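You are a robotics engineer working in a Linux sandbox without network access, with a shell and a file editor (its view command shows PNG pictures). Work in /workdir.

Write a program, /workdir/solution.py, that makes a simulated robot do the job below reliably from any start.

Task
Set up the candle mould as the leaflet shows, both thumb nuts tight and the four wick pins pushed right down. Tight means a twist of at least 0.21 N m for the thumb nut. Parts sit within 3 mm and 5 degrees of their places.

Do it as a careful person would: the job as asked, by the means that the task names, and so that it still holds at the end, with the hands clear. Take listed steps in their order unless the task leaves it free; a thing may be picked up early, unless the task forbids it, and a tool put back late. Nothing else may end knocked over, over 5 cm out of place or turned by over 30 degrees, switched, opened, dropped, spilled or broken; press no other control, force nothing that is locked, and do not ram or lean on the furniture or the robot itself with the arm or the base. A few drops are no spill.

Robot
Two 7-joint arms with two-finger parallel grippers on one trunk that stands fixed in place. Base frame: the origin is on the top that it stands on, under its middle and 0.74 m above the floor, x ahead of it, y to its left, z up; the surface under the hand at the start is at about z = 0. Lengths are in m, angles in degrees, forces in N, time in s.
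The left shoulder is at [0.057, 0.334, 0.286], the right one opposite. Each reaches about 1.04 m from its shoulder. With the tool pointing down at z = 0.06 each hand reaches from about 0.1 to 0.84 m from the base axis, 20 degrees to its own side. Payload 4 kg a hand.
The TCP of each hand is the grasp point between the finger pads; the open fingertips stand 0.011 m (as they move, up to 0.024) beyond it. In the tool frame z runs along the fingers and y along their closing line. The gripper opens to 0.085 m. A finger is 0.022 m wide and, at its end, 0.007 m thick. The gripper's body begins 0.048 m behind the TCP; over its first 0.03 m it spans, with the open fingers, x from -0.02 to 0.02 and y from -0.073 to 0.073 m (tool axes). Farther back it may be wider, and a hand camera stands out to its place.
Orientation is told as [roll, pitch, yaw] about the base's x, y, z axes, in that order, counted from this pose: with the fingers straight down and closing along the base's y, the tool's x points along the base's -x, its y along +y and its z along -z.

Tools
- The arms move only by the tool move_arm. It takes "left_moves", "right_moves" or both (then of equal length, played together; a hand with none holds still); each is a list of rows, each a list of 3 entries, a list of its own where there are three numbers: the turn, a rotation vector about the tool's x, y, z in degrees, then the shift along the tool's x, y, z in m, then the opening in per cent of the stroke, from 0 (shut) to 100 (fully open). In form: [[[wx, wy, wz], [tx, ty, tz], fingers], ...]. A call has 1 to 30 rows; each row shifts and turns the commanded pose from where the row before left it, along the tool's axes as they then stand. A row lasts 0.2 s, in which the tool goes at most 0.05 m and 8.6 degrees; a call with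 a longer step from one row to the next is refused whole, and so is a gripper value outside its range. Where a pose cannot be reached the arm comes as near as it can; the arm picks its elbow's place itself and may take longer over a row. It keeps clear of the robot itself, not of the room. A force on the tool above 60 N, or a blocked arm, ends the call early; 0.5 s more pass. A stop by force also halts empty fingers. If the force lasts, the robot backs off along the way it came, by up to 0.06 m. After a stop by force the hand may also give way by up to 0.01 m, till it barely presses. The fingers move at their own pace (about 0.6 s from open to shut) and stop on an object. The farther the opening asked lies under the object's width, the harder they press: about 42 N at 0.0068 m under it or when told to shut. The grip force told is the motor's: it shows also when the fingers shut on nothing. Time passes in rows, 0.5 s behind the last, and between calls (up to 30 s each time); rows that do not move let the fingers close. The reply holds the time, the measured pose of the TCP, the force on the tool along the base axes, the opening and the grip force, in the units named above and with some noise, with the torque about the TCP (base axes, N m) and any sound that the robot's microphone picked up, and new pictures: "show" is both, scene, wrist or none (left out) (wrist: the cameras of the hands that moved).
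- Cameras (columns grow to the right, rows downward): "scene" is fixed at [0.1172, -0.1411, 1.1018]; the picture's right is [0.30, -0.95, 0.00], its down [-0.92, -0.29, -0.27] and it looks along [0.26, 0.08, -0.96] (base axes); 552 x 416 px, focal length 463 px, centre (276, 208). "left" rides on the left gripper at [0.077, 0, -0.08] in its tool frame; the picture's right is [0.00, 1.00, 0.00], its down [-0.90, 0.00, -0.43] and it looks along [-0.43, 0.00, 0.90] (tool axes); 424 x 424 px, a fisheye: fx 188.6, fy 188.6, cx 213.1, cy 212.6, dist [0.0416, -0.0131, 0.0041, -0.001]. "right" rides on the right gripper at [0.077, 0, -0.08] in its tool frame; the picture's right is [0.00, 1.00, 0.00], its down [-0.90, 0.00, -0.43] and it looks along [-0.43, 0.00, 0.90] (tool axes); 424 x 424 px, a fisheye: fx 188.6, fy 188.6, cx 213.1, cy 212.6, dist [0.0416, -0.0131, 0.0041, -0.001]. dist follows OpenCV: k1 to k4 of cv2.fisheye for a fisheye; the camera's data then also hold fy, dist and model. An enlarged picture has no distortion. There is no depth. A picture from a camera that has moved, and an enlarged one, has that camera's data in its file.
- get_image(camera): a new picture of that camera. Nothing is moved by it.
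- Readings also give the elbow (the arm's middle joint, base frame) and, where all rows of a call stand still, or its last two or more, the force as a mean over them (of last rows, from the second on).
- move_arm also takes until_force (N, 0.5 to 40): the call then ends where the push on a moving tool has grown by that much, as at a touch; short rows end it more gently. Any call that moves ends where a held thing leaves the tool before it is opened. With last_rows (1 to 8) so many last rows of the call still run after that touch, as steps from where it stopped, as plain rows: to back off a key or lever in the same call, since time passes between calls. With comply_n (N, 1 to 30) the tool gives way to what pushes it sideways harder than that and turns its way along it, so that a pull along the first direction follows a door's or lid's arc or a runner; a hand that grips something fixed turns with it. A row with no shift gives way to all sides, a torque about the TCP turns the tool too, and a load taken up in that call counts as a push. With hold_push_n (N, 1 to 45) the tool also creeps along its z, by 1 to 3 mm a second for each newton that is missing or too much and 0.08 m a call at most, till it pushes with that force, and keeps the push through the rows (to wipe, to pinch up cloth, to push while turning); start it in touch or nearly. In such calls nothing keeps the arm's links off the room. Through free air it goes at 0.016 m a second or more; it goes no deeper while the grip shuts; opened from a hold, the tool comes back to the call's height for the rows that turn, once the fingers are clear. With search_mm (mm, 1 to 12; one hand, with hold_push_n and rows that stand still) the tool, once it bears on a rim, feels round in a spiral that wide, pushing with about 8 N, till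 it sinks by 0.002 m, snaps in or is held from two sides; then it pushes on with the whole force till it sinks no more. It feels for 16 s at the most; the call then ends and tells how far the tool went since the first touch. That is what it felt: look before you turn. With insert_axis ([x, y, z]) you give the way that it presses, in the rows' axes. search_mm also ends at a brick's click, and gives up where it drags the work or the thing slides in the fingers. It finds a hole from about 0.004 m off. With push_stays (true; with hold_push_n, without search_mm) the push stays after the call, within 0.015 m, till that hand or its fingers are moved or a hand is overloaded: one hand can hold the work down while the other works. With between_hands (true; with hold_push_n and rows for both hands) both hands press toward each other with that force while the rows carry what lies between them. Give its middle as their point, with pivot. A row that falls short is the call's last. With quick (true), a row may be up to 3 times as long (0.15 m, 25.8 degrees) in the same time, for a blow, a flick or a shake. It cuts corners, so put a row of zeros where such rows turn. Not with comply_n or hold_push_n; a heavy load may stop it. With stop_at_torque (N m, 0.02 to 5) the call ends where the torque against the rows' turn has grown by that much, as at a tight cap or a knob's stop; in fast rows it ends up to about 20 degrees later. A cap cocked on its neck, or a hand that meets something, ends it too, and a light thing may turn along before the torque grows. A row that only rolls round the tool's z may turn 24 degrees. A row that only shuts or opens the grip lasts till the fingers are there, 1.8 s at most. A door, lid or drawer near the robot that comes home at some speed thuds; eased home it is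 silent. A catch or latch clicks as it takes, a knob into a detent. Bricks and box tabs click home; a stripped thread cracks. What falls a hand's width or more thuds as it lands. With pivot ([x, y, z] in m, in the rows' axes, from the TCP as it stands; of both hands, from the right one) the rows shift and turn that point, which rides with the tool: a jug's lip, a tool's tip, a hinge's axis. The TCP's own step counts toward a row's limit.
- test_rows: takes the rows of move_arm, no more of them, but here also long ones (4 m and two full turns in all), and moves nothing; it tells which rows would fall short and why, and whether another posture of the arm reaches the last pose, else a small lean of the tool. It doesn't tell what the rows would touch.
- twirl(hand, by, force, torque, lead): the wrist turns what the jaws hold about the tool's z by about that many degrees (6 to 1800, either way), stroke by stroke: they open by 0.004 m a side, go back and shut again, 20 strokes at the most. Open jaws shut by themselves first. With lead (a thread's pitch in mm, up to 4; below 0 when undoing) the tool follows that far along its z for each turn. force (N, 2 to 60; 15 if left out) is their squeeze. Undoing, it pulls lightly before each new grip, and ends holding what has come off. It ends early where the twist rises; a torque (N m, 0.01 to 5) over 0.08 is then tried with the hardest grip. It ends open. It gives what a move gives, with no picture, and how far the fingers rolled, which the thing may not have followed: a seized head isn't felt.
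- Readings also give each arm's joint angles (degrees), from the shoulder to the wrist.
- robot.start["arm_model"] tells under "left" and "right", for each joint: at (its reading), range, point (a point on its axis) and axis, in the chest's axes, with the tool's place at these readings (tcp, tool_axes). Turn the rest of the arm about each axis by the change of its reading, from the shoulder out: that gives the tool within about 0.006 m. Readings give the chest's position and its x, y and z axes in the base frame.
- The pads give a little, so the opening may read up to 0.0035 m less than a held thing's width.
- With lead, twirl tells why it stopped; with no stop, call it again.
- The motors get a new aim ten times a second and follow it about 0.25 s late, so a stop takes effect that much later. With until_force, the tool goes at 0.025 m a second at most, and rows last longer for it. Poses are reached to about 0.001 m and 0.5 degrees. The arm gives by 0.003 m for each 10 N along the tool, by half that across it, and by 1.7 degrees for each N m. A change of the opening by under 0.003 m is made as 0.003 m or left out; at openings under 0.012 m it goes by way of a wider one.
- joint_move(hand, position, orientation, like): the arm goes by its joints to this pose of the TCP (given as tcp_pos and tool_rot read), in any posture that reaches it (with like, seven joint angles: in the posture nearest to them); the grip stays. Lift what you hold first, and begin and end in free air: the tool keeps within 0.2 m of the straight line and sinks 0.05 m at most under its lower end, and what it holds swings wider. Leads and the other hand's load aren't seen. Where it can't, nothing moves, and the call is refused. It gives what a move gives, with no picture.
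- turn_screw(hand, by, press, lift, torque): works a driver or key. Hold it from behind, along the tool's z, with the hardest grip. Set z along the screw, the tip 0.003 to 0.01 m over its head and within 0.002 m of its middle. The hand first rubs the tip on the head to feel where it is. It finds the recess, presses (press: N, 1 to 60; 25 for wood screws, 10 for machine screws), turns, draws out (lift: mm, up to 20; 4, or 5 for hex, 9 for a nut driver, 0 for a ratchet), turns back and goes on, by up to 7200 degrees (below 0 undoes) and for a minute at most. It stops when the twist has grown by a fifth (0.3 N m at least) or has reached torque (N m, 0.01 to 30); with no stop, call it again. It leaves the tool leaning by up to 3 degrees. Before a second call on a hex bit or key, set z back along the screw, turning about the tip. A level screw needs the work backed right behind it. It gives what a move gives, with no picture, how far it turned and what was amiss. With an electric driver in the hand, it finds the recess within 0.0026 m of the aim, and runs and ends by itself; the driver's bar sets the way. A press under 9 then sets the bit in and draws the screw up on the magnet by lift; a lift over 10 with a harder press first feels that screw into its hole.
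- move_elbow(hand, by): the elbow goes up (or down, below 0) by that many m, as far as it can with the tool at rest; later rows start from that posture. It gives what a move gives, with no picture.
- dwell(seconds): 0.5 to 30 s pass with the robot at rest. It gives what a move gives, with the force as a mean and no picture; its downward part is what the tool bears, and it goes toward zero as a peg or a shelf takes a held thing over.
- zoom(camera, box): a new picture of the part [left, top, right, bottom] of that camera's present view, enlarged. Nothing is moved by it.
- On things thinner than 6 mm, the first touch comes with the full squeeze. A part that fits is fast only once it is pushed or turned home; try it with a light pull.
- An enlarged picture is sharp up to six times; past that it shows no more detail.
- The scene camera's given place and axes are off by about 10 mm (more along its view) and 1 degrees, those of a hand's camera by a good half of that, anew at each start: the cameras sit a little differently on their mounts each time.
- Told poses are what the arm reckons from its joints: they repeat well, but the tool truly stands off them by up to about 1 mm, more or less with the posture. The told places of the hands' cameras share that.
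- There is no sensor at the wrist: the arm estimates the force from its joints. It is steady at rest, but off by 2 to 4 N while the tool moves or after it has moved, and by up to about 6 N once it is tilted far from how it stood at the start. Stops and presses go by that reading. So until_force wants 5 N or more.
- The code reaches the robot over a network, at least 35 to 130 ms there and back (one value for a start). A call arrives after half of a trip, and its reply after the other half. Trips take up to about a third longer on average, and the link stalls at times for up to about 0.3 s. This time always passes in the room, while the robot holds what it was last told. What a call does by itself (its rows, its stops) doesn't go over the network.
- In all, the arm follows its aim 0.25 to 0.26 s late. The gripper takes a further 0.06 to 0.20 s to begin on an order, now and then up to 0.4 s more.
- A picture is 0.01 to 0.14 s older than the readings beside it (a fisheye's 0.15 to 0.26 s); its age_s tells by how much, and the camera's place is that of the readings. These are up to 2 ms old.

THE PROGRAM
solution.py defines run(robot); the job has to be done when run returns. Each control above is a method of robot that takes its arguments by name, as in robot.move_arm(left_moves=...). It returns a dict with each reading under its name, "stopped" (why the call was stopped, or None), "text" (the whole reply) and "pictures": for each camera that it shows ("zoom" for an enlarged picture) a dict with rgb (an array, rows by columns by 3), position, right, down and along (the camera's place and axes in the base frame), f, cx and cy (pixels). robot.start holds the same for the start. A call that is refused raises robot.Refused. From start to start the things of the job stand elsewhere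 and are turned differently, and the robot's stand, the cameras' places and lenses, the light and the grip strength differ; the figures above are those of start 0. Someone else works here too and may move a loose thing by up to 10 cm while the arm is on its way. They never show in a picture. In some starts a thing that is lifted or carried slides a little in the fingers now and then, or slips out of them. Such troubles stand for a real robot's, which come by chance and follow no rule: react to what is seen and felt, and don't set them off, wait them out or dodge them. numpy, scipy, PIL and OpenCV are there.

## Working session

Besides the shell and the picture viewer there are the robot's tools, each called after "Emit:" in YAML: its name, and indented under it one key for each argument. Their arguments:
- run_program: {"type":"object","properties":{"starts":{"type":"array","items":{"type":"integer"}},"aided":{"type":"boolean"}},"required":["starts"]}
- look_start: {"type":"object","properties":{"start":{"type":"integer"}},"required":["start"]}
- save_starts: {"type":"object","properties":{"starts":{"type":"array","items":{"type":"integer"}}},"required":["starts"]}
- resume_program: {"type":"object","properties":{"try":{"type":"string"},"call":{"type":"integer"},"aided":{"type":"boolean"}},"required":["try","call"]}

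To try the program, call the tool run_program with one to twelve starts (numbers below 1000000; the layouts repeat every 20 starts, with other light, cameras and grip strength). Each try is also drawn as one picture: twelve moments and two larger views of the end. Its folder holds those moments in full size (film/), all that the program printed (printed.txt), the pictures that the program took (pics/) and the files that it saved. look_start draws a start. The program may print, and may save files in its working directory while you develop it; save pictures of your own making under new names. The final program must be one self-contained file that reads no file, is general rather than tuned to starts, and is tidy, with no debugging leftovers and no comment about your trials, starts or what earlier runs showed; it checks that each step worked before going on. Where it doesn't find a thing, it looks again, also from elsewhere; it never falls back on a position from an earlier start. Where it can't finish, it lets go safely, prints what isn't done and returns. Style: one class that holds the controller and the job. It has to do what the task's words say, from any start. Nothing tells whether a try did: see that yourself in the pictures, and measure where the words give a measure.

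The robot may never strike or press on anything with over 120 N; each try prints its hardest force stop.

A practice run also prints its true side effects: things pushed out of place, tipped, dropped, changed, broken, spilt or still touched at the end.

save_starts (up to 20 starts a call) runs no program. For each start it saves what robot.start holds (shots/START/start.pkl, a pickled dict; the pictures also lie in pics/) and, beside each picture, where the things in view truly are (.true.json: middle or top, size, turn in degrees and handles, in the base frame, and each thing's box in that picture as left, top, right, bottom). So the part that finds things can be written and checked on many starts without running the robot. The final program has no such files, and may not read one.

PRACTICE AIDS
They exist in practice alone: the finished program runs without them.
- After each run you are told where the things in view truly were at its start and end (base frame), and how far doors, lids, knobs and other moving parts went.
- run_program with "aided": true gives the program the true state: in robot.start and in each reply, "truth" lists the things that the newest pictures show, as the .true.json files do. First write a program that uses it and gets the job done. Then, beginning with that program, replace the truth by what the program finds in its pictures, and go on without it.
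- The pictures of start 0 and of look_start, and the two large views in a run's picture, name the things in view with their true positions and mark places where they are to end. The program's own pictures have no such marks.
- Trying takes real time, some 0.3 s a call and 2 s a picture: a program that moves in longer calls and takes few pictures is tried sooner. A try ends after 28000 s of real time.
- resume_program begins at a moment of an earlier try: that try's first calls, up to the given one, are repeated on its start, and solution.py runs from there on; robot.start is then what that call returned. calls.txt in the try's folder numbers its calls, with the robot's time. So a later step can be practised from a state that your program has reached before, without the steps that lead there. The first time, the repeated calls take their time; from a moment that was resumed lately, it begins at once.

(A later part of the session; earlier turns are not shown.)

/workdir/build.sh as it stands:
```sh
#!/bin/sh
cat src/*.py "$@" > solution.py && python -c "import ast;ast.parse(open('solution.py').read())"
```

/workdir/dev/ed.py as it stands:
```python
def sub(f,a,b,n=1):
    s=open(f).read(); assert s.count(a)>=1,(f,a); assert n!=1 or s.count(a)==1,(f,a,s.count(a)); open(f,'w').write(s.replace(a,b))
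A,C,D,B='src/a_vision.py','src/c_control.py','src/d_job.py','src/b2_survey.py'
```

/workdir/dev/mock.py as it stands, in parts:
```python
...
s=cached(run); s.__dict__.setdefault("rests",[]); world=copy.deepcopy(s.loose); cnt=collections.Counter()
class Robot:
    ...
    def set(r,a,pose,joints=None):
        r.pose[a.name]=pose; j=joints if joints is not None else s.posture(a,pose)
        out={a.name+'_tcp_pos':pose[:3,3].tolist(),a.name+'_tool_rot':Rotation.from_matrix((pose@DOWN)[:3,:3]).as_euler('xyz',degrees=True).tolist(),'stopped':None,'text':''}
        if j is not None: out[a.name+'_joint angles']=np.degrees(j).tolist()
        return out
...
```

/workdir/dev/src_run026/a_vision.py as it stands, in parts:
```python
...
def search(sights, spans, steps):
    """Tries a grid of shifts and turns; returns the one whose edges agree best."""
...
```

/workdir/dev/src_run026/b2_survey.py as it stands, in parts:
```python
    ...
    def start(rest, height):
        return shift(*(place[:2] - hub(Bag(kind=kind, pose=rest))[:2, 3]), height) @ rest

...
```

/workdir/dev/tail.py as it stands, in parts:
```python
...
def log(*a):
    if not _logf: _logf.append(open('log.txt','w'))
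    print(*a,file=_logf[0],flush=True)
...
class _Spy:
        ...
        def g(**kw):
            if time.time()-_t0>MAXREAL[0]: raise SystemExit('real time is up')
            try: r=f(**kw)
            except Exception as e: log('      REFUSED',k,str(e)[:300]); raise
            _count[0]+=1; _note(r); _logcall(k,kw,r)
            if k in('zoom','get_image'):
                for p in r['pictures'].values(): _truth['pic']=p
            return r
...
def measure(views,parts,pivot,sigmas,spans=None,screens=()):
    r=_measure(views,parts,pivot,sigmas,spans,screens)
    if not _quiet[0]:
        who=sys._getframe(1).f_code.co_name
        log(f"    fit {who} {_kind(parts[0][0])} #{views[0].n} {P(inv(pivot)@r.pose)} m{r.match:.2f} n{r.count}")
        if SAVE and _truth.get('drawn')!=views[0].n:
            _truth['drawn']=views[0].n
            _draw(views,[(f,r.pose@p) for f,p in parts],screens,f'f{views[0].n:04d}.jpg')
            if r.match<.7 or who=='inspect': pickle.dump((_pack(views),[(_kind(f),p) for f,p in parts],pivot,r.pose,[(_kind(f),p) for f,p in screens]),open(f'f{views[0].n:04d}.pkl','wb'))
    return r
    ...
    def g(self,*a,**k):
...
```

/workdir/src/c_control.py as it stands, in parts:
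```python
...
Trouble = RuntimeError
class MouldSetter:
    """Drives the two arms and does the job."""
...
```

```bash
cd /workdir; for d in runs/024_* runs/026_*; do python - $d <<'E'
import sys,re
d=sys.argv[1]; L=open(d+'/log.txt').read().split('\n'); out=[]
for i,l in enumerate(L):
    if l.startswith('  choose') and (' bar at' in l or ' plate at' in l):
        m=re.search(r'cost (\S+) pick (\S+) put (\S+) w\d+ tilt (\S+) (\w+) at',l)
        seq=[]
        for k in L[i+1:i+40]:
            if k.startswith('  choose'): break
            mm=re.search(r'\] \[ *(\S+) +(\S+) +\S+ *\] F\[.*? *(\S+) *\] T\[.*\] w(\S+) g(\d+)',k)
            if mm and int(mm[5])>12 and len(seq)<3: seq.append(mm)
        out.append(f"{m[5]} p{m[2]} t{m[4]}{'S'*('SPOT' in l)} r{seq[0][1] if seq else ''} w{'/'.join(s[4] for s in seq)} g{seq[0][5] if seq else ''}")
print(d[5:],' | '.join(out))
E
done; sed -n '186,208p' runs/026_start236/log.txt | cut -c1-200 | grep -v dwell
```

```text
024_start201 plate p1.0 t0 r-16.2 w54.0/54.0/54.0 g44 | bar p0.0 t0 r0.3 w19.9/19.9/19.9 g43
024_start202 plate p0.0 t-10 r w g | plate p0.0 t0 r-0.3 w54.1/54.1/54.1 g35 | bar p0.0 t0 r-0.1 w20.0/20.0/20.0 g34
024_start203 plate p2.5 t20 r5.6 w54.8/54.8/54.8 g36 | plate p0.0 t0 r-0.3 w54.0/54.0/54.0 g37 | bar p8.5 t0 r-13.7 w21.6/20.4/20.4 g37
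024_start204 plate p1.5 t0 r5.4 w54.8/54.8/54.8 g42 | bar p0.0 t0 r0.2 w20.0/20.0/20.0 g43
024_start205 plate p0.0 t0 r-0.2 w54.0/54.0/54.0 g33 | bar p2.8 t0 r6.9 w20.8/20.4/20.4 g32
024_start207 plate p2.5 t0 r-7. w54.7/54.7/54.7 g24 | bar p4.5 t0 r13.9 w21.6/20.9/20.9 g23
024_start210 plate p1.5 t0 r5.6 w54.8/54.8/54.8 g41 | bar p0.0 t0 r0.1 w20.0/20.0/20.0 g40
024_start211 plate p4.0 t0 r5.5 w54.8/54.8/54.8 g36 | bar p1.0 t0 r-0.1 w20.0/20.0/20.0 g36
024_start214 plate p0.0 t0 r0.1 w54.0/54.0/54.0 g45 | bar p4.5 t0 r14.1 w21.6/20.8/20.8 g45
026_start220 plate p0.0 t0 r-0.1 w53.9/53.9/53.9 g28 | bar p3.5 t0 r13.7 w21.5/21.5/21.5 g28
026_start226 plate p2.5 t0 r5.7 w54.9/54.9/54.9 g29 | bar p1.0 t0 r0. w20.0/20.0/20.0 g29
026_start228 plate p2.5 t-10 r15. w53.8/53.8/53.8 g34 | bar p3.5 t0 r-13.9 w21.5/20.3/0.0 g34 | bar p0.0 t0 r0. w19.9/19.9/19.9 g34
026_start229 plate p0.0 t-10 r0.1 w54.0/54.0/54.0 g24 | bar p1.0 t0 r-0.1 w20.0/20.0/20.0 g23
026_start232 plate p1.0 t-20 r-0.1 w54.0/54.0/54.0 g21
026_start233 plate p0.0 t0 r-0.3 w54.1/54.1/54.1 g28 | bar p0.0 t0 r0.4 w20.0/20.0/20.0 g29
026_start236 plate p2.5 t0 r5.5 w54.8/54.8/54.8 g40 | bar p0.0 t0 r-0.2 w20.0/20.0/20.0 g40
026_start238 plate p1.5 t0 r-5.5 w54.7/54.7/54.7 g27 | bar p0.0 t0 r-0.2 w20.0/20.0/20.0 g27
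026_start239 plate p0.0 t0 r0. w53.8/53.8/53.8 g36 | bar p0.0 t0 r0.3 w19.9/19.9/19.9 g36
    fit look_in_hand plug #249 [ 0.   0.  -0.1][ 0.   0.5 -0. ] m0.88 n206
  lower 0s plug[-0.2  0.  -0.7][-0.   0.4 -0.1]
      #250 t400 move_ l  [348.4 100.   49.9] [   0.1   -0.5 -117.3] F[-1.  -1.2 -0.1] T[  3 -32   3] w42.4 g0 
      #251 t401 move_ l  [348.3 100.1  70.2] [   0.2   -0.5 -117.3] F[-1.9 -1.1 -0.6] T[  9 -41   4] w42.4 g0 
      #252 t403 move_ l  [348.   99.3 225.4] [   0.2   -0.4 -117.3] F[-1.8 -0.5 -1.1] T[  2 -37  -7] w42.4 g0 
    fit inspect plug #253 [ 0.4 -0.2 -0.9][-0.1 -0.1  0. ] m0.88 n271
  inspect 0s plug [ 0.4 -0.2 -0.9][-0.1 -0.1  0. ]
  install 7s =========== plug 30 done at call 253, t 403, real 418 cpu 53
  choose 4s left cost 21.0 pick 0.0 put 0.0 w40 tilt -15 plug at [270. 362.   0.] lean 0 SPOT [384.4 393.5] lean 0
      #254 t408 move_ l  [348.   99.3 224.9] [   0.2   -0.4 -117.3] F[-1.7 -0.4 -1.2] T[  2 -36  -7] w52.4 g0 
      #255 t411 joint l  [269.7 361.7 224.6] [  -0.1  -14.8 -110. ] F[-1.3  0.3 -2.3] T[-15 -26  -1] w52.4 g0 
    fit locate plug #257 [ 1.4  2.9 -0.2][ 0. -0.  0.] m0.94 n288
      #258 t414 move_ l  [272.1 365.8 224.8] [   0.   -15.3 -110. ] F[-2.7 -1.  -1.8] T[  7 -43   6] w52.4 g0 
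      #259 t421 move_ l until=9 [271.6 364.9  64.8] [   0.2  -15.  -110.1] F[-1.7 -2.7 -0.8] T[ 20 -30  -1] w52.4 g0 
    fit locate plug #260 [-0.2 -1.1 -0.7][ 0. -0. -0.] m0.91 n279
      #261 t424 move_ l until=9 [271.4 363.9  27.2] [   0.2  -15.  -110.1] F[-1.5  1.3  0.6] T[-27 -45   9] w52.4 g0 
      #262 t425 move_ l  [271.8 363.6  27.2] [   0.   -14.6 -110. ] F[-2.9  1.4 -0.3] T[-27 -57  -4] w39.7 g40 
      #263 t426 move_ l  [271.2 363.4  47.2] [   0.   -14.6 -110. ] F[-1.9  0.2 -3.1] T[-22 -39 -35] w39.7 g39 
      #264 t428 move_ l  [272.1 363.7 228.4] [  -0.1  -14.5 -110.1] F[-2.  -1.3 -3.6] T[  8 -20 -11] w39.7 g40 
      #265 t430 joint l  [384.5 393.1 227.4] [   0.2  -15.1 -100.3] F[-3.3  0.4 -0.7] T[-20 -71  -7] w39.7 g40 
    fit look_in_hand plug #267 [ 0.2  0.1 -0.2][ 0.1 -0.3 -0. ] m0.85 n245
      #268 t433 move_ l until=9 [384.3 393.8 206.1] [   0.1  -15.1 -100.3] F[-1.5 -0.4  0.6] T[  1 -46   2] w0.0 g30 stopped in row 3 (left hand): the held thing left the tool heard: thud
!! set_down: RuntimeError the plug has slipped out
```

```bash
cd /workdir; cat dev/x_drop.py | head -20; cat > dev/x_force.py <<'E'

# ---- development only: sends the program down its rarely taken branches
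import re
_start=int(re.search(r'start(\d+)',os.getcwd())[1]); _mode=_start%3; _did=set()
if _mode==0:
    _insp=MouldSetter.inspect
    def _inspect(s,*a):
        if len(s.built) not in _did:
            _did.add(len(s.built)); log('  FORCED recheck'); return None
        return _insp(s,*a)
    MouldSetter.inspect=_inspect
if _mode==1:
    _lb=MouldSetter.locate_base
    def _locate_base(s,*a):
        if len(s.built) in (2,6,8,10,11,13,16) and len(s.built) not in _did:
            _did.add(len(s.built)); log('  FORCED base lost'); s.lost.append(('base',s.base)); raise Trouble('the mould is not where it was')
        return _lb(s,*a)
    MouldSetter.locate_base=_locate_base
E
sh build.sh dev/tail.py; timeout 200 python dev/mock.py 019_start132 4 0.15 2>&1 | tail -4 | cut -c1-200; sh build.sh dev/tail.py dev/x_force.py; rm -rf runs/026_start232/chart0[6-9]* runs/026_start232/chart[12]*
```

```text
START=int(os.getcwd().split('start')[-1])
DROPS={142:{'plug':(2,5),'tube':(3,),'pin':(2,)},145:{'plug':(4,),'tube':(2,5),'plate':(1,),'spacer':(2,)},148:{'plug':(3,),'tube':(4,),'bar':(1,),'pin':(3,)}}.get(START,{})
_fetch=MouldSetter.fetch; _n={}; _rng=np.random.default_rng(START)
def _drop(s,plan):
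    _fetch(s,plan); k=plan.thing.kind; _n[k]=_n.get(k,0)+1; a=plan.arm
    if _n[k] in DROPS.get(k,()):
        j0=s.joints(a); j1=plan.put.joints
        for f in list(_rng.uniform(.1,.9,4))+[0]:
            p=s.forward(a,j0+(j1-j0)*f)[0]
            if s.posture(a,p) is not None and is_clear(widen(s.height_map(),14),body_points(SHAPES[k],p@a.held.in_hand)): break
        if f: s.travel(a,p)
        way=s.tool(a)[:3,:3].T@unit((s.forward(a,j0+(j1-j0)*(f+.05))[0][:3,3]-p[:3,3])*(1,1,0))*.018
        s.call('move_arm',**{a.name+'_moves':[[[0,0,0],way.tolist(),0 if i<1 else min(100,(a.held.width+12)/.85)] for i in range(4)]}); a.opening=a.held.width+12
        s.call('dwell',seconds=3); log('DROPPED',k,s.tool(a)[:3,3]*1000)
        a.held=None; s.lost.append((k,at_height(s.tool(a),.012)))
        r=s.robot.get_image(camera='scene'); log('TRUTH',[(t['name'],t.get('centre'),t.get('foot_top_z')) for t in r['truth'] if k in t['name']])
        raise Trouble('dropped on purpose')
MouldSetter.fetch=_drop
 l5   l1   l2   r7   r0   r0   r1   l1   l6/-10   r1   l5/-15   l1   l1  
!! ('nut', -137.5) the nut does not get tight
 Tl9/15nut[ 297.9 -328.5]   l0   r1   r0   r0   r1  
built 18 {'locate': 39, 'look_in_hand': 75, '<genexpr>': 56, 'inspect': 28}
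```

```bash
cd /workdir; python - <<'E'
exec(open('dev/ed.py').read())
sub('dev/tail.py',"who=sys._getframe(1).f_code.co_name\n","who=sys._getframe(1).f_code.co_name.replace('<genexpr>','locate_base')\n")
E
cat dev/stats.py; sh build.sh dev/tail.py dev/x_force.py
```

```text
import re,sys,glob,collections
import numpy as np
for d in sorted(glob.glob(f'runs/{sys.argv[1]}_start*')):
    L=open(d+'/log.txt').read().split('\n'); big=[]; tries=collections.Counter(); cur=0; out=[]; low=collections.Counter(); sounds=[]; g=0
    for l in L:
        m=re.search(r'#(\d+) t\d+ (\w+) .*F\[([^\]]*)\]',l)
        if m:
            f=np.array(m[3].split(),float)
            if np.linalg.norm(f)>18 and 'hold_=45' not in l and 'until=15' not in l: big.append((int(m[1]),int(np.linalg.norm(f))))
            g=max(g,int(re.search(r' g(-?\d+)',l)[1]))
            if re.search('sound|thud|crack|click|clatter',l): sounds.append(m[1]+re.search('(sound|thud|crack|click|clatter).{0,40}',l)[0])
        if l.startswith('  line_up'): cur+=1
        if l.startswith('  engage'):
            if cur>1: out.append(l.split()[2]+str(cur))
            cur=0
        m=re.search(r'fit (\w+) (\w+) #(\d+).* m([\d.]+) n(\d+)',l)
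        if m and m[1] in('inspect','locate_base','locate') and float(m[4])<(.62 if m[1]!='locate_base' else .5): low[f'{m[1]}:{m[2]}#{m[3]}={m[4]}']+=1
    print(d[-3:],'g',g,'F',big[:8],'tries',out,'low',list(low)[:9],sounds[:5])
```

Emit:
run_program:
  starts: [252,255,246,247,253,259,277,257,275]
  aided: true

```text
start 252: the program ran to its end; ended at 1930 s after 1038 calls; force stops 0; side effects: none; picture: runs/027_start252/film.png
truly, at the start (base frame, m): mould base middle [0.365, -0.069, 0.083], turned -85.0 degrees; silicone plug middle [0.381, 0.256, 0.013], turned -53.0 degrees; mould tube middle [0.41, 0.343, 0.045], turned -65.0 degrees; wick pin middle [0.441, -0.292, 0.084], turned -90.0 degrees; silicone plug middle [0.202, 0.211, 0.013], turned -87.0 degrees; mould tube middle [0.235, 0.147, 0.045], turned 128.0 degrees; wick pin middle [0.441, -0.331, 0.084], turned -90.0 degrees; silicone plug middle [0.562, 0.124, 0.013], turned -64.0 degrees; mould tube middle [0.311, 0.166, 0.045], turned -175.0 degrees; wick pin middle [0.442, -0.37, 0.084], turned -90.0 degrees; silicone plug middle [0.542, 0.278, 0.013], turned 134.0 degrees; mould tube middle [0.057, 0.187, 0.045], turned 106.0 degrees; wick pin middle [0.442, -0.409, 0.084], turned -90.0 degrees; pouring plate middle [0.144, -0.042, 0.007], turned 92.0 degrees; pin guide bar middle [0.475, -0.05, 0.017], turned -90.0 degrees; spacer middle [0.315, -0.381, 0.01], turned 32.0 degrees
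truly, at the end (base frame, m): mould base middle [0.365, -0.069, 0.083], turned -85.0 degrees; silicone plug middle [0.357, 0.02, 0.025], turned -97.0 degrees; mould tube middle [0.363, -0.039, 0.071], turned -94.0 degrees; wick pin middle [0.373, -0.159, 0.096], turned -64.0 degrees; silicone plug middle [0.368, -0.098, 0.025], turned -102.0 degrees; mould tube middle [0.368, -0.099, 0.071], turned 137.0 degrees; wick pin middle [0.368, -0.099, 0.096], turned -61.0 degrees; silicone plug middle [0.373, -0.158, 0.025], turned -50.0 degrees; mould tube middle [0.373, -0.158, 0.071], turned -150.0 degrees; wick pin middle [0.363, -0.039, 0.096], turned -63.0 degrees; silicone plug middle [0.362, -0.039, 0.025], turned 130.0 degrees; mould tube middle [0.358, 0.02, 0.071], turned 30.0 degrees; wick pin middle [0.358, 0.02, 0.096], turned -33.0 degrees; pouring plate middle [0.365, -0.069, 0.117], turned 95.0 degrees; pin guide bar middle [0.365, -0.069, 0.149], turned -85.0 degrees; spacer middle [0.377, -0.206, 0.133], turned 87.0 degrees
built 18 MB 412

start 255: the program ran to its end; ended at 1883 s after 966 calls; force stops 0; side effects: none; picture: runs/027_start255/film.png
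truly, at the start (base frame, m): mould base middle [0.353, 0.11, 0.083], turned 93.0 degrees; silicone plug middle [0.145, 0.08, 0.013], turned 87.0 degrees; mould tube middle [0.494, 0.46, 0.045], turned -80.0 degrees; wick pin middle [0.441, -0.092, 0.084], turned -90.0 degrees; silicone plug middle [0.086, 0.249, 0.013], turned -81.0 degrees; mould tube middle [0.328, 0.308, 0.045], turned 179.0 degrees; wick pin middle [0.441, -0.131, 0.084], turned -90.0 degrees; silicone plug middle [0.35, 0.388, 0.013], turned -161.0 degrees; mould tube middle [0.346, 0.56, 0.045], turned -157.0 degrees; wick pin middle [0.441, -0.17, 0.084], turned -90.0 degrees; silicone plug middle [0.449, 0.347, 0.013], turned 34.0 degrees; mould tube middle [0.292, 0.463, 0.045], turned 144.0 degrees; wick pin middle [0.441, -0.209, 0.084], turned -90.0 degrees; pouring plate middle [0.255, 0.15, 0.019], turned -90.0 degrees; pin guide bar middle [0.475, 0.15, 0.017], turned -90.0 degrees; spacer middle [0.64, -0.066, 0.01], turned -68.0 degrees
truly, at the end (base frame, m): mould base middle [0.353, 0.11, 0.083], turned 93.0 degrees; silicone plug middle [0.355, 0.081, 0.025], turned 50.0 degrees; mould tube middle [0.355, 0.08, 0.071], turned -104.0 degrees; wick pin middle [0.357, 0.021, 0.096], turned -88.0 degrees; silicone plug middle [0.349, 0.2, 0.025], turned 8.0 degrees; mould tube middle [0.357, 0.021, 0.071], turned -158.0 degrees; wick pin middle [0.355, 0.081, 0.096], turned -78.0 degrees; silicone plug middle [0.351, 0.14, 0.025], turned -167.0 degrees; mould tube middle [0.349, 0.2, 0.071], turned 176.0 degrees; wick pin middle [0.352, 0.14, 0.096], turned -66.0 degrees; silicone plug middle [0.358, 0.021, 0.025], turned 36.0 degrees; mould tube middle [0.352, 0.14, 0.071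], turned 138.0 degrees; wick pin middle [0.349, 0.201, 0.096], turned -46.0 degrees; pouring plate middle [0.353, 0.11, 0.117], turned -87.0 degrees; pin guide bar middle [0.354, 0.11, 0.148], turned -87.0 degrees; spacer middle [0.347, 0.248, 0.134], turned -15.0 degrees
built 18 MB 410

start 246: the program ran to its end; ended at 1826 s after 964 calls; force stops 0; side effects: none; picture: runs/027_start246/film.png
truly, at the start (base frame, m): mould base middle [0.354, 0.138, 0.083], turned -93.0 degrees; silicone plug middle [0.144, 0.387, 0.013], turned -135.0 degrees; mould tube middle [0.225, 0.407, 0.045], turned 127.0 degrees; wick pin middle [0.441, -0.142, 0.084], turned -90.0 degrees; silicone plug middle [0.274, 0.34, 0.013], turned -93.0 degrees; mould tube middle [0.385, 0.364, 0.045], turned -97.0 degrees; wick pin middle [0.441, -0.181, 0.084], turned -90.0 degrees; silicone plug middle [0.114, 0.229, 0.013], turned -152.0 degrees; mould tube middle [0.373, 0.467, 0.045], turned -70.0 degrees; wick pin middle [0.441, -0.22, 0.084], turned -90.0 degrees; silicone plug middle [0.561, 0.426, 0.013], turned 127.0 degrees; mould tube middle [0.483, 0.336, 0.045], turned 95.0 degrees; wick pin middle [0.441, -0.259, 0.084], turned -90.0 degrees; pouring plate middle [0.255, 0.1, 0.019], turned -90.0 degrees; pin guide bar middle [0.462, 0.104, 0.017], turned -93.0 degrees; spacer middle [0.209, -0.336, 0.01], turned -97.0 degrees
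truly, at the end (base frame, m): mould base middle [0.354, 0.139, 0.083], turned -92.0 degrees; silicone plug middle [0.358, 0.228, 0.025], turned -137.0 degrees; mould tube middle [0.359, 0.228, 0.071], turned 14.0 degrees; wick pin middle [0.351, 0.049, 0.096], turned -93.0 degrees; silicone plug middle [0.353, 0.109, 0.025], turned -77.0 degrees; mould tube middle [0.352, 0.109, 0.071], turned -139.0 degrees; wick pin middle [0.353, 0.109, 0.096], turned -52.0 degrees; silicone plug middle [0.355, 0.169, 0.025], turned 164.0 degrees; mould tube middle [0.355, 0.168, 0.071], turned -112.0 degrees; wick pin middle [0.355, 0.169, 0.096], turned -82.0 degrees; silicone plug middle [0.35, 0.049, 0.025], turned 93.0 degrees; mould tube middle [0.35, 0.049, 0.071], turned 12.0 degrees; wick pin middle [0.359, 0.229, 0.096], turned -83.0 degrees; pouring plate middle [0.354, 0.139, 0.117], turned -93.0 degrees; pin guide bar middle [0.355, 0.138, 0.149], turned -93.0 degrees; spacer middle [0.36, 0.277, 0.134], turned -30.0 degrees
built 18 MB 409

start 247: the program ran to its end; ended at 1924 s after 981 calls; force stops 0; side effects: none; picture: runs/027_start247/film.png
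truly, at the start (base frame, m): mould base middle [0.384, -0.069, 0.083], turned -83.0 degrees; silicone plug middle [0.521, 0.291, 0.013], turned -116.0 degrees; mould tube middle [0.264, 0.091, 0.045], turned 17.0 degrees; wick pin middle [0.441, -0.292, 0.084], turned -90.0 degrees; silicone plug middle [0.299, 0.363, 0.013], turned -23.0 degrees; mould tube middle [0.596, 0.237, 0.045], turned 93.0 degrees; wick pin middle [0.441, -0.331, 0.084], turned -90.0 degrees; silicone plug middle [0.14, 0.206, 0.013], turned -90.0 degrees; mould tube middle [0.328, 0.284, 0.045], turned 152.0 degrees; wick pin middle [0.442, -0.37, 0.084], turned -90.0 degrees; silicone plug middle [0.417, 0.146, 0.013], turned -119.0 degrees; mould tube middle [0.357, 0.215, 0.045], turned -179.0 degrees; wick pin middle [0.442, -0.409, 0.084], turned -90.0 degrees; pouring plate middle [0.243, -0.124, 0.018], turned 104.0 degrees; pin guide bar middle [0.475, -0.05, 0.017], turned -90.0 degrees; spacer middle [0.512, -0.097, 0.01], turned 84.0 degrees
truly, at the end (base frame, m): mould base middle [0.384, -0.069, 0.083], turned -83.0 degrees; silicone plug middle [0.395, -0.158, 0.025], turned 21.0 degrees; mould tube middle [0.396, -0.158, 0.071], turned -46.0 degrees; wick pin middle [0.396, -0.158, 0.096], turned -54.0 degrees; silicone plug middle [0.374, 0.021, 0.025], turned 3.0 degrees; mould tube middle [0.374, 0.021, 0.071], turned 80.0 degrees; wick pin middle [0.389, -0.098, 0.096], turned -56.0 degrees; silicone plug middle [0.381, -0.039, 0.025], turned 6.0 degrees; mould tube middle [0.381, -0.039, 0.071], turned 179.0 degrees; wick pin middle [0.382, -0.039, 0.096], turned -51.0 degrees; silicone plug middle [0.388, -0.099, 0.025], turned -132.0 degrees; mould tube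 middle [0.388, -0.098, 0.071], turned -162.0 degrees; wick pin middle [0.374, 0.021, 0.096], turned -23.0 degrees; pouring plate middle [0.385, -0.068, 0.117], turned -83.0 degrees; pin guide bar middle [0.385, -0.069, 0.149], turned 97.0 degrees; spacer middle [0.369, 0.069, 0.134], turned 0.0 degrees
built 18 MB 409

start 253: the program ran to its end; ended at 1882 s after 1015 calls; force stops 1, the hardest at 60 N; side effects: none; picture: runs/027_start253/film.png
truly, at the start (base frame, m): mould base middle [0.392, 0.076, 0.083], turned -92.0 degrees; silicone plug middle [0.17, 0.105, 0.013], turned 102.0 degrees; mould tube middle [0.378, 0.389, 0.045], turned 7.0 degrees; wick pin middle [0.441, -0.192, 0.084], turned -90.0 degrees; silicone plug middle [0.182, 0.35, 0.013], turned -161.0 degrees; mould tube middle [0.532, 0.417, 0.045], turned 14.0 degrees; wick pin middle [0.441, -0.231, 0.084], turned -90.0 degrees; silicone plug middle [0.305, 0.463, 0.013], turned 166.0 degrees; mould tube middle [0.268, 0.334, 0.045], turned 105.0 degrees; wick pin middle [0.441, -0.27, 0.084], turned -90.0 degrees; silicone plug middle [0.345, 0.316, 0.013], turned -99.0 degrees; mould tube middle [0.45, 0.455, 0.045], turned 122.0 degrees; wick pin middle [0.441, -0.309, 0.084], turned -90.0 degrees; pouring plate middle [0.255, 0.05, 0.019], turned -90.0 degrees; pin guide bar middle [0.469, 0.053, 0.017], turned -91.0 degrees; spacer middle [0.342, -0.336, 0.01], turned -42.0 degrees
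truly, at the end (base frame, m): mould base middle [0.392, 0.076, 0.083], turned -92.0 degrees; silicone plug middle [0.389, -0.014, 0.025], turned 109.0 degrees; mould tube middle [0.391, 0.045, 0.071], turned -5.0 degrees; wick pin middle [0.391, 0.045, 0.096], turned -73.0 degrees; mould tube middle [0.388, -0.015, 0.071], turned 2.0 degrees; wick pin middle [0.389, -0.015, 0.096], turned -81.0 degrees; silicone plug middle [0.391, 0.045, 0.025], turned 164.0 degrees; mould tube middle [0.395, 0.165, 0.071], turned 73.0 degrees; wick pin middle [0.394, 0.105, 0.096], turned 109.0 degrees; silicone plug middle [0.393, 0.106, 0.025], turned 155.0 degrees; mould tube middle [0.393, 0.105, 0.071], turned -140.0 degrees; wick pin middle [0.396, 0.166, 0.096], turned -43.0 degrees; pouring plate middle [0.392, 0.075, 0.117], turned 88.0 degrees; pin guide bar middle [0.392, 0.075, 0.149], turned -92.0 degrees; spacer middle [0.387, -0.062, 0.133], turned 108.0 degrees; thumb nut middle [0.387, -0.062, 0.161], turned -130.0 degrees
built 18 MB 444

start 259: the program ran to its end; ended at 2026 s after 1030 calls; force stops 0; side effects: none; picture: runs/027_start259/film.png
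truly, at the start (base frame, m): mould base middle [0.346, -0.078, 0.083], turned 141.0 degrees; silicone plug middle [0.197, -0.237, 0.013], turned 18.0 degrees; mould tube middle [0.106, -0.01, 0.045], turned 162.0 degrees; wick pin middle [0.589, -0.248, 0.084], turned -45.0 degrees; silicone plug middle [0.342, 0.249, 0.013], turned -27.0 degrees; mould tube middle [0.179, 0.08, 0.045], turned 34.0 degrees; wick pin middle [0.617, -0.276, 0.084], turned -45.0 degrees; silicone plug middle [0.161, -0.069, 0.013], turned 70.0 degrees; mould tube middle [0.21, 0.145, 0.045], turned 139.0 degrees; wick pin middle [0.644, -0.303, 0.084], turned -45.0 degrees; silicone plug middle [0.126, -0.139, 0.013], turned -43.0 degrees; mould tube middle [0.01, 0.101, 0.045], turned 39.0 degrees; wick pin middle [0.672, -0.331, 0.084], turned -45.0 degrees; pouring plate middle [0.3, -0.427, 0.007], turned -62.0 degrees; pin guide bar middle [0.442, -0.053, 0.017], turned -45.0 degrees; spacer middle [0.497, -0.261, 0.01], turned -179.0 degrees
truly, at the end (base frame, m): mould base middle [0.347, -0.078, 0.083], turned 141.0 degrees; silicone plug middle [0.37, -0.096, 0.025], turned 59.0 degrees; mould tube middle [0.277, -0.02, 0.071], turned 153.0 degrees; wick pin middle [0.417, -0.134, 0.096], turned -14.0 degrees; silicone plug middle [0.277, -0.021, 0.025], turned -86.0 degrees; mould tube middle [0.417, -0.134, 0.071], turned 105.0 degrees; wick pin middle [0.37, -0.096, 0.096], turned -14.0 degrees; silicone plug middle [0.323, -0.059, 0.025], turned 121.0 degrees; mould tube middle [0.37, -0.097, 0.071], turned 140.0 degrees; wick pin middle [0.324, -0.058, 0.096], turned 1.0 degrees; silicone plug middle [0.416, -0.134, 0.025], turned 8.0 degrees; mould tube middle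 [0.324, -0.058, 0.071], turned -111.0 degrees; wick pin middle [0.278, -0.02, 0.096], turned 30.0 degrees; pouring plate middle [0.346, -0.077, 0.117], turned 141.0 degrees; pin guide bar middle [0.347, -0.077, 0.148], turned -39.0 degrees; spacer middle [0.453, -0.165, 0.133], turned -154.0 degrees
built 18 MB 425

start 277: the program ran to its end; ended at 2340 s after 1278 calls; force stops 0; side effects: none; picture: runs/027_start277/film.png
truly, at the start (base frame, m): mould base middle [0.273, 0.011, 0.083], turned -84.0 degrees; silicone plug middle [0.057, 0.126, 0.013], turned 16.0 degrees; mould tube middle [0.155, 0.365, 0.045], turned -171.0 degrees; wick pin middle [0.341, -0.242, 0.084], turned -90.0 degrees; silicone plug middle [0.158, 0.228, 0.013], turned -108.0 degrees; mould tube middle [0.076, -0.052, 0.045], turned 103.0 degrees; wick pin middle [0.341, -0.281, 0.084], turned -90.0 degrees; silicone plug middle [0.533, 0.259, 0.013], turned -130.0 degrees; mould tube middle [0.382, 0.264, 0.045], turned 116.0 degrees; wick pin middle [0.342, -0.32, 0.084], turned -90.0 degrees; silicone plug middle [0.294, 0.315, 0.013], turned -66.0 degrees; mould tube middle [0.344, 0.383, 0.045], turned -25.0 degrees; wick pin middle [0.342, -0.359, 0.084], turned -90.0 degrees; pouring plate middle [0.155, 0.0, 0.019], turned -90.0 degrees; pin guide bar middle [0.375, 0.0, 0.017], turned -90.0 degrees; spacer middle [0.23, -0.443, 0.01], turned -97.0 degrees
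truly, at the end (base frame, m): mould base middle [0.273, 0.011, 0.083], turned -84.0 degrees; silicone plug middle [0.276, -0.019, 0.025], turned -49.0 degrees; mould tube middle [0.264, 0.101, 0.071], turned 18.0 degrees; wick pin middle [0.277, -0.019, 0.096], turned -84.0 degrees; silicone plug middle [0.282, -0.078, 0.025], turned -163.0 degrees; mould tube middle [0.27, 0.041, 0.071], turned 79.0 degrees; wick pin middle [0.283, -0.078, 0.096], turned -82.0 degrees; silicone plug middle [0.264, 0.101, 0.025], turned 83.0 degrees; mould tube middle [0.282, -0.079, 0.071], turned 83.0 degrees; wick pin middle [0.27, 0.042, 0.096], turned -54.0 degrees; silicone plug middle [0.27, 0.041, 0.025], turned -129.0 degrees; mould tube middle [0.276, -0.019, 0.071], turned -49.0 degrees; wick pin middle [0.263, 0.101, 0.096], turned -3.0 degrees; pouring plate middle [0.273, 0.011, 0.117], turned 96.0 degrees; pin guide bar middle [0.273, 0.011, 0.149], turned 96.0 degrees; spacer middle [0.259, 0.148, 0.134], turned -81.0 degrees
built 18 MB 423

start 257: the program ran to its end; ended at 2015 s after 979 calls; force stops 0; side effects: none; picture: runs/027_start257/film.png
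truly, at the start (base frame, m): mould base middle [0.273, 0.011, 0.083], turned -84.0 degrees; silicone plug middle [0.057, 0.126, 0.013], turned 16.0 degrees; mould tube middle [0.155, 0.365, 0.045], turned -171.0 degrees; wick pin middle [0.341, -0.242, 0.084], turned -90.0 degrees; silicone plug middle [0.158, 0.228, 0.013], turned -108.0 degrees; mould tube middle [0.076, -0.052, 0.045], turned 103.0 degrees; wick pin middle [0.341, -0.281, 0.084], turned -90.0 degrees; silicone plug middle [0.533, 0.259, 0.013], turned -130.0 degrees; mould tube middle [0.382, 0.264, 0.045], turned 116.0 degrees; wick pin middle [0.342, -0.32, 0.084], turned -90.0 degrees; silicone plug middle [0.294, 0.315, 0.013], turned -66.0 degrees; mould tube middle [0.344, 0.383, 0.045], turned -25.0 degrees; wick pin middle [0.342, -0.359, 0.084], turned -90.0 degrees; pouring plate middle [0.155, 0.0, 0.019], turned -90.0 degrees; pin guide bar middle [0.375, 0.0, 0.017], turned -90.0 degrees; spacer middle [0.23, -0.443, 0.01], turned -97.0 degrees
truly, at the end (base frame, m): mould base middle [0.273, 0.011, 0.083], turned -84.0 degrees; silicone plug middle [0.277, -0.019, 0.025], turned -48.0 degrees; mould tube middle [0.271, 0.041, 0.071], turned -75.0 degrees; wick pin middle [0.277, -0.019, 0.096], turned -33.0 degrees; silicone plug middle [0.282, -0.078, 0.025], turned -162.0 degrees; mould tube middle [0.265, 0.101, 0.071], turned 121.0 degrees; wick pin middle [0.27, 0.041, 0.096], turned -83.0 degrees; silicone plug middle [0.27, 0.042, 0.025], turned -156.0 degrees; mould tube middle [0.283, -0.078, 0.071], turned 112.0 degrees; wick pin middle [0.265, 0.101, 0.096], turned 19.0 degrees; silicone plug middle [0.264, 0.101, 0.025], turned -136.0 degrees; mould tube middle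 [0.277, -0.019, 0.071], turned -35.0 degrees; wick pin middle [0.283, -0.078, 0.096], turned -78.0 degrees; pouring plate middle [0.274, 0.011, 0.117], turned -84.0 degrees; pin guide bar middle [0.274, 0.011, 0.149], turned -84.0 degrees; spacer middle [0.259, 0.149, 0.134], turned -101.0 degrees
built 18 MB 409

start 275: the program ran to its end; ended at 1603 s after 785 calls; force stops 0; side effects: none; picture: runs/027_start275/film.png
truly, at the start (base frame, m): mould base middle [0.353, 0.11, 0.083], turned 93.0 degrees; silicone plug middle [0.145, 0.08, 0.013], turned 87.0 degrees; mould tube middle [0.494, 0.46, 0.045], turned -80.0 degrees; wick pin middle [0.441, -0.092, 0.084], turned -90.0 degrees; silicone plug middle [0.086, 0.249, 0.013], turned -81.0 degrees; mould tube middle [0.328, 0.308, 0.045], turned 179.0 degrees; wick pin middle [0.441, -0.131, 0.084], turned -90.0 degrees; silicone plug middle [0.35, 0.388, 0.013], turned -161.0 degrees; mould tube middle [0.346, 0.56, 0.045], turned -157.0 degrees; wick pin middle [0.441, -0.17, 0.084], turned -90.0 degrees; silicone plug middle [0.449, 0.347, 0.013], turned 34.0 degrees; mould tube middle [0.292, 0.463, 0.045], turned 144.0 degrees; wick pin middle [0.441, -0.209, 0.084], turned -90.0 degrees; pouring plate middle [0.255, 0.15, 0.019], turned -90.0 degrees; pin guide bar middle [0.475, 0.15, 0.017], turned -90.0 degrees; spacer middle [0.64, -0.066, 0.01], turned -68.0 degrees
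truly, at the end (base frame, m): mould base middle [0.353, 0.11, 0.083], turned 93.0 degrees; silicone plug middle [0.355, 0.08, 0.025], turned 139.0 degrees; mould tube middle [0.355, 0.08, 0.071], turned -147.0 degrees; wick pin middle [0.358, 0.021, 0.096], turned -87.0 degrees; silicone plug middle [0.349, 0.201, 0.025], turned -129.0 degrees; mould tube middle [0.358, 0.02, 0.071], turned 121.0 degrees; wick pin middle [0.355, 0.08, 0.096], turned -56.0 degrees; silicone plug middle [0.351, 0.14, 0.025], turned -167.0 degrees; mould tube middle [0.348, 0.2, 0.071], turned 176.0 degrees; wick pin middle [0.352, 0.14, 0.096], turned -67.0 degrees; silicone plug middle [0.357, 0.02, 0.025], turned 28.0 degrees; mould tube middle [0.351, 0.14, 0.071], turned 47.0 degrees; wick pin middle [0.349, 0.201, 0.096], turned -46.0 degrees; pouring plate middle [0.353, 0.111, 0.117], turned -87.0 degrees; pin guide bar middle [0.353, 0.111, 0.149], turned -87.0 degrees; spacer middle [0.346, 0.249, 0.134], turned -24.0 degrees
built 18 MB 421
```

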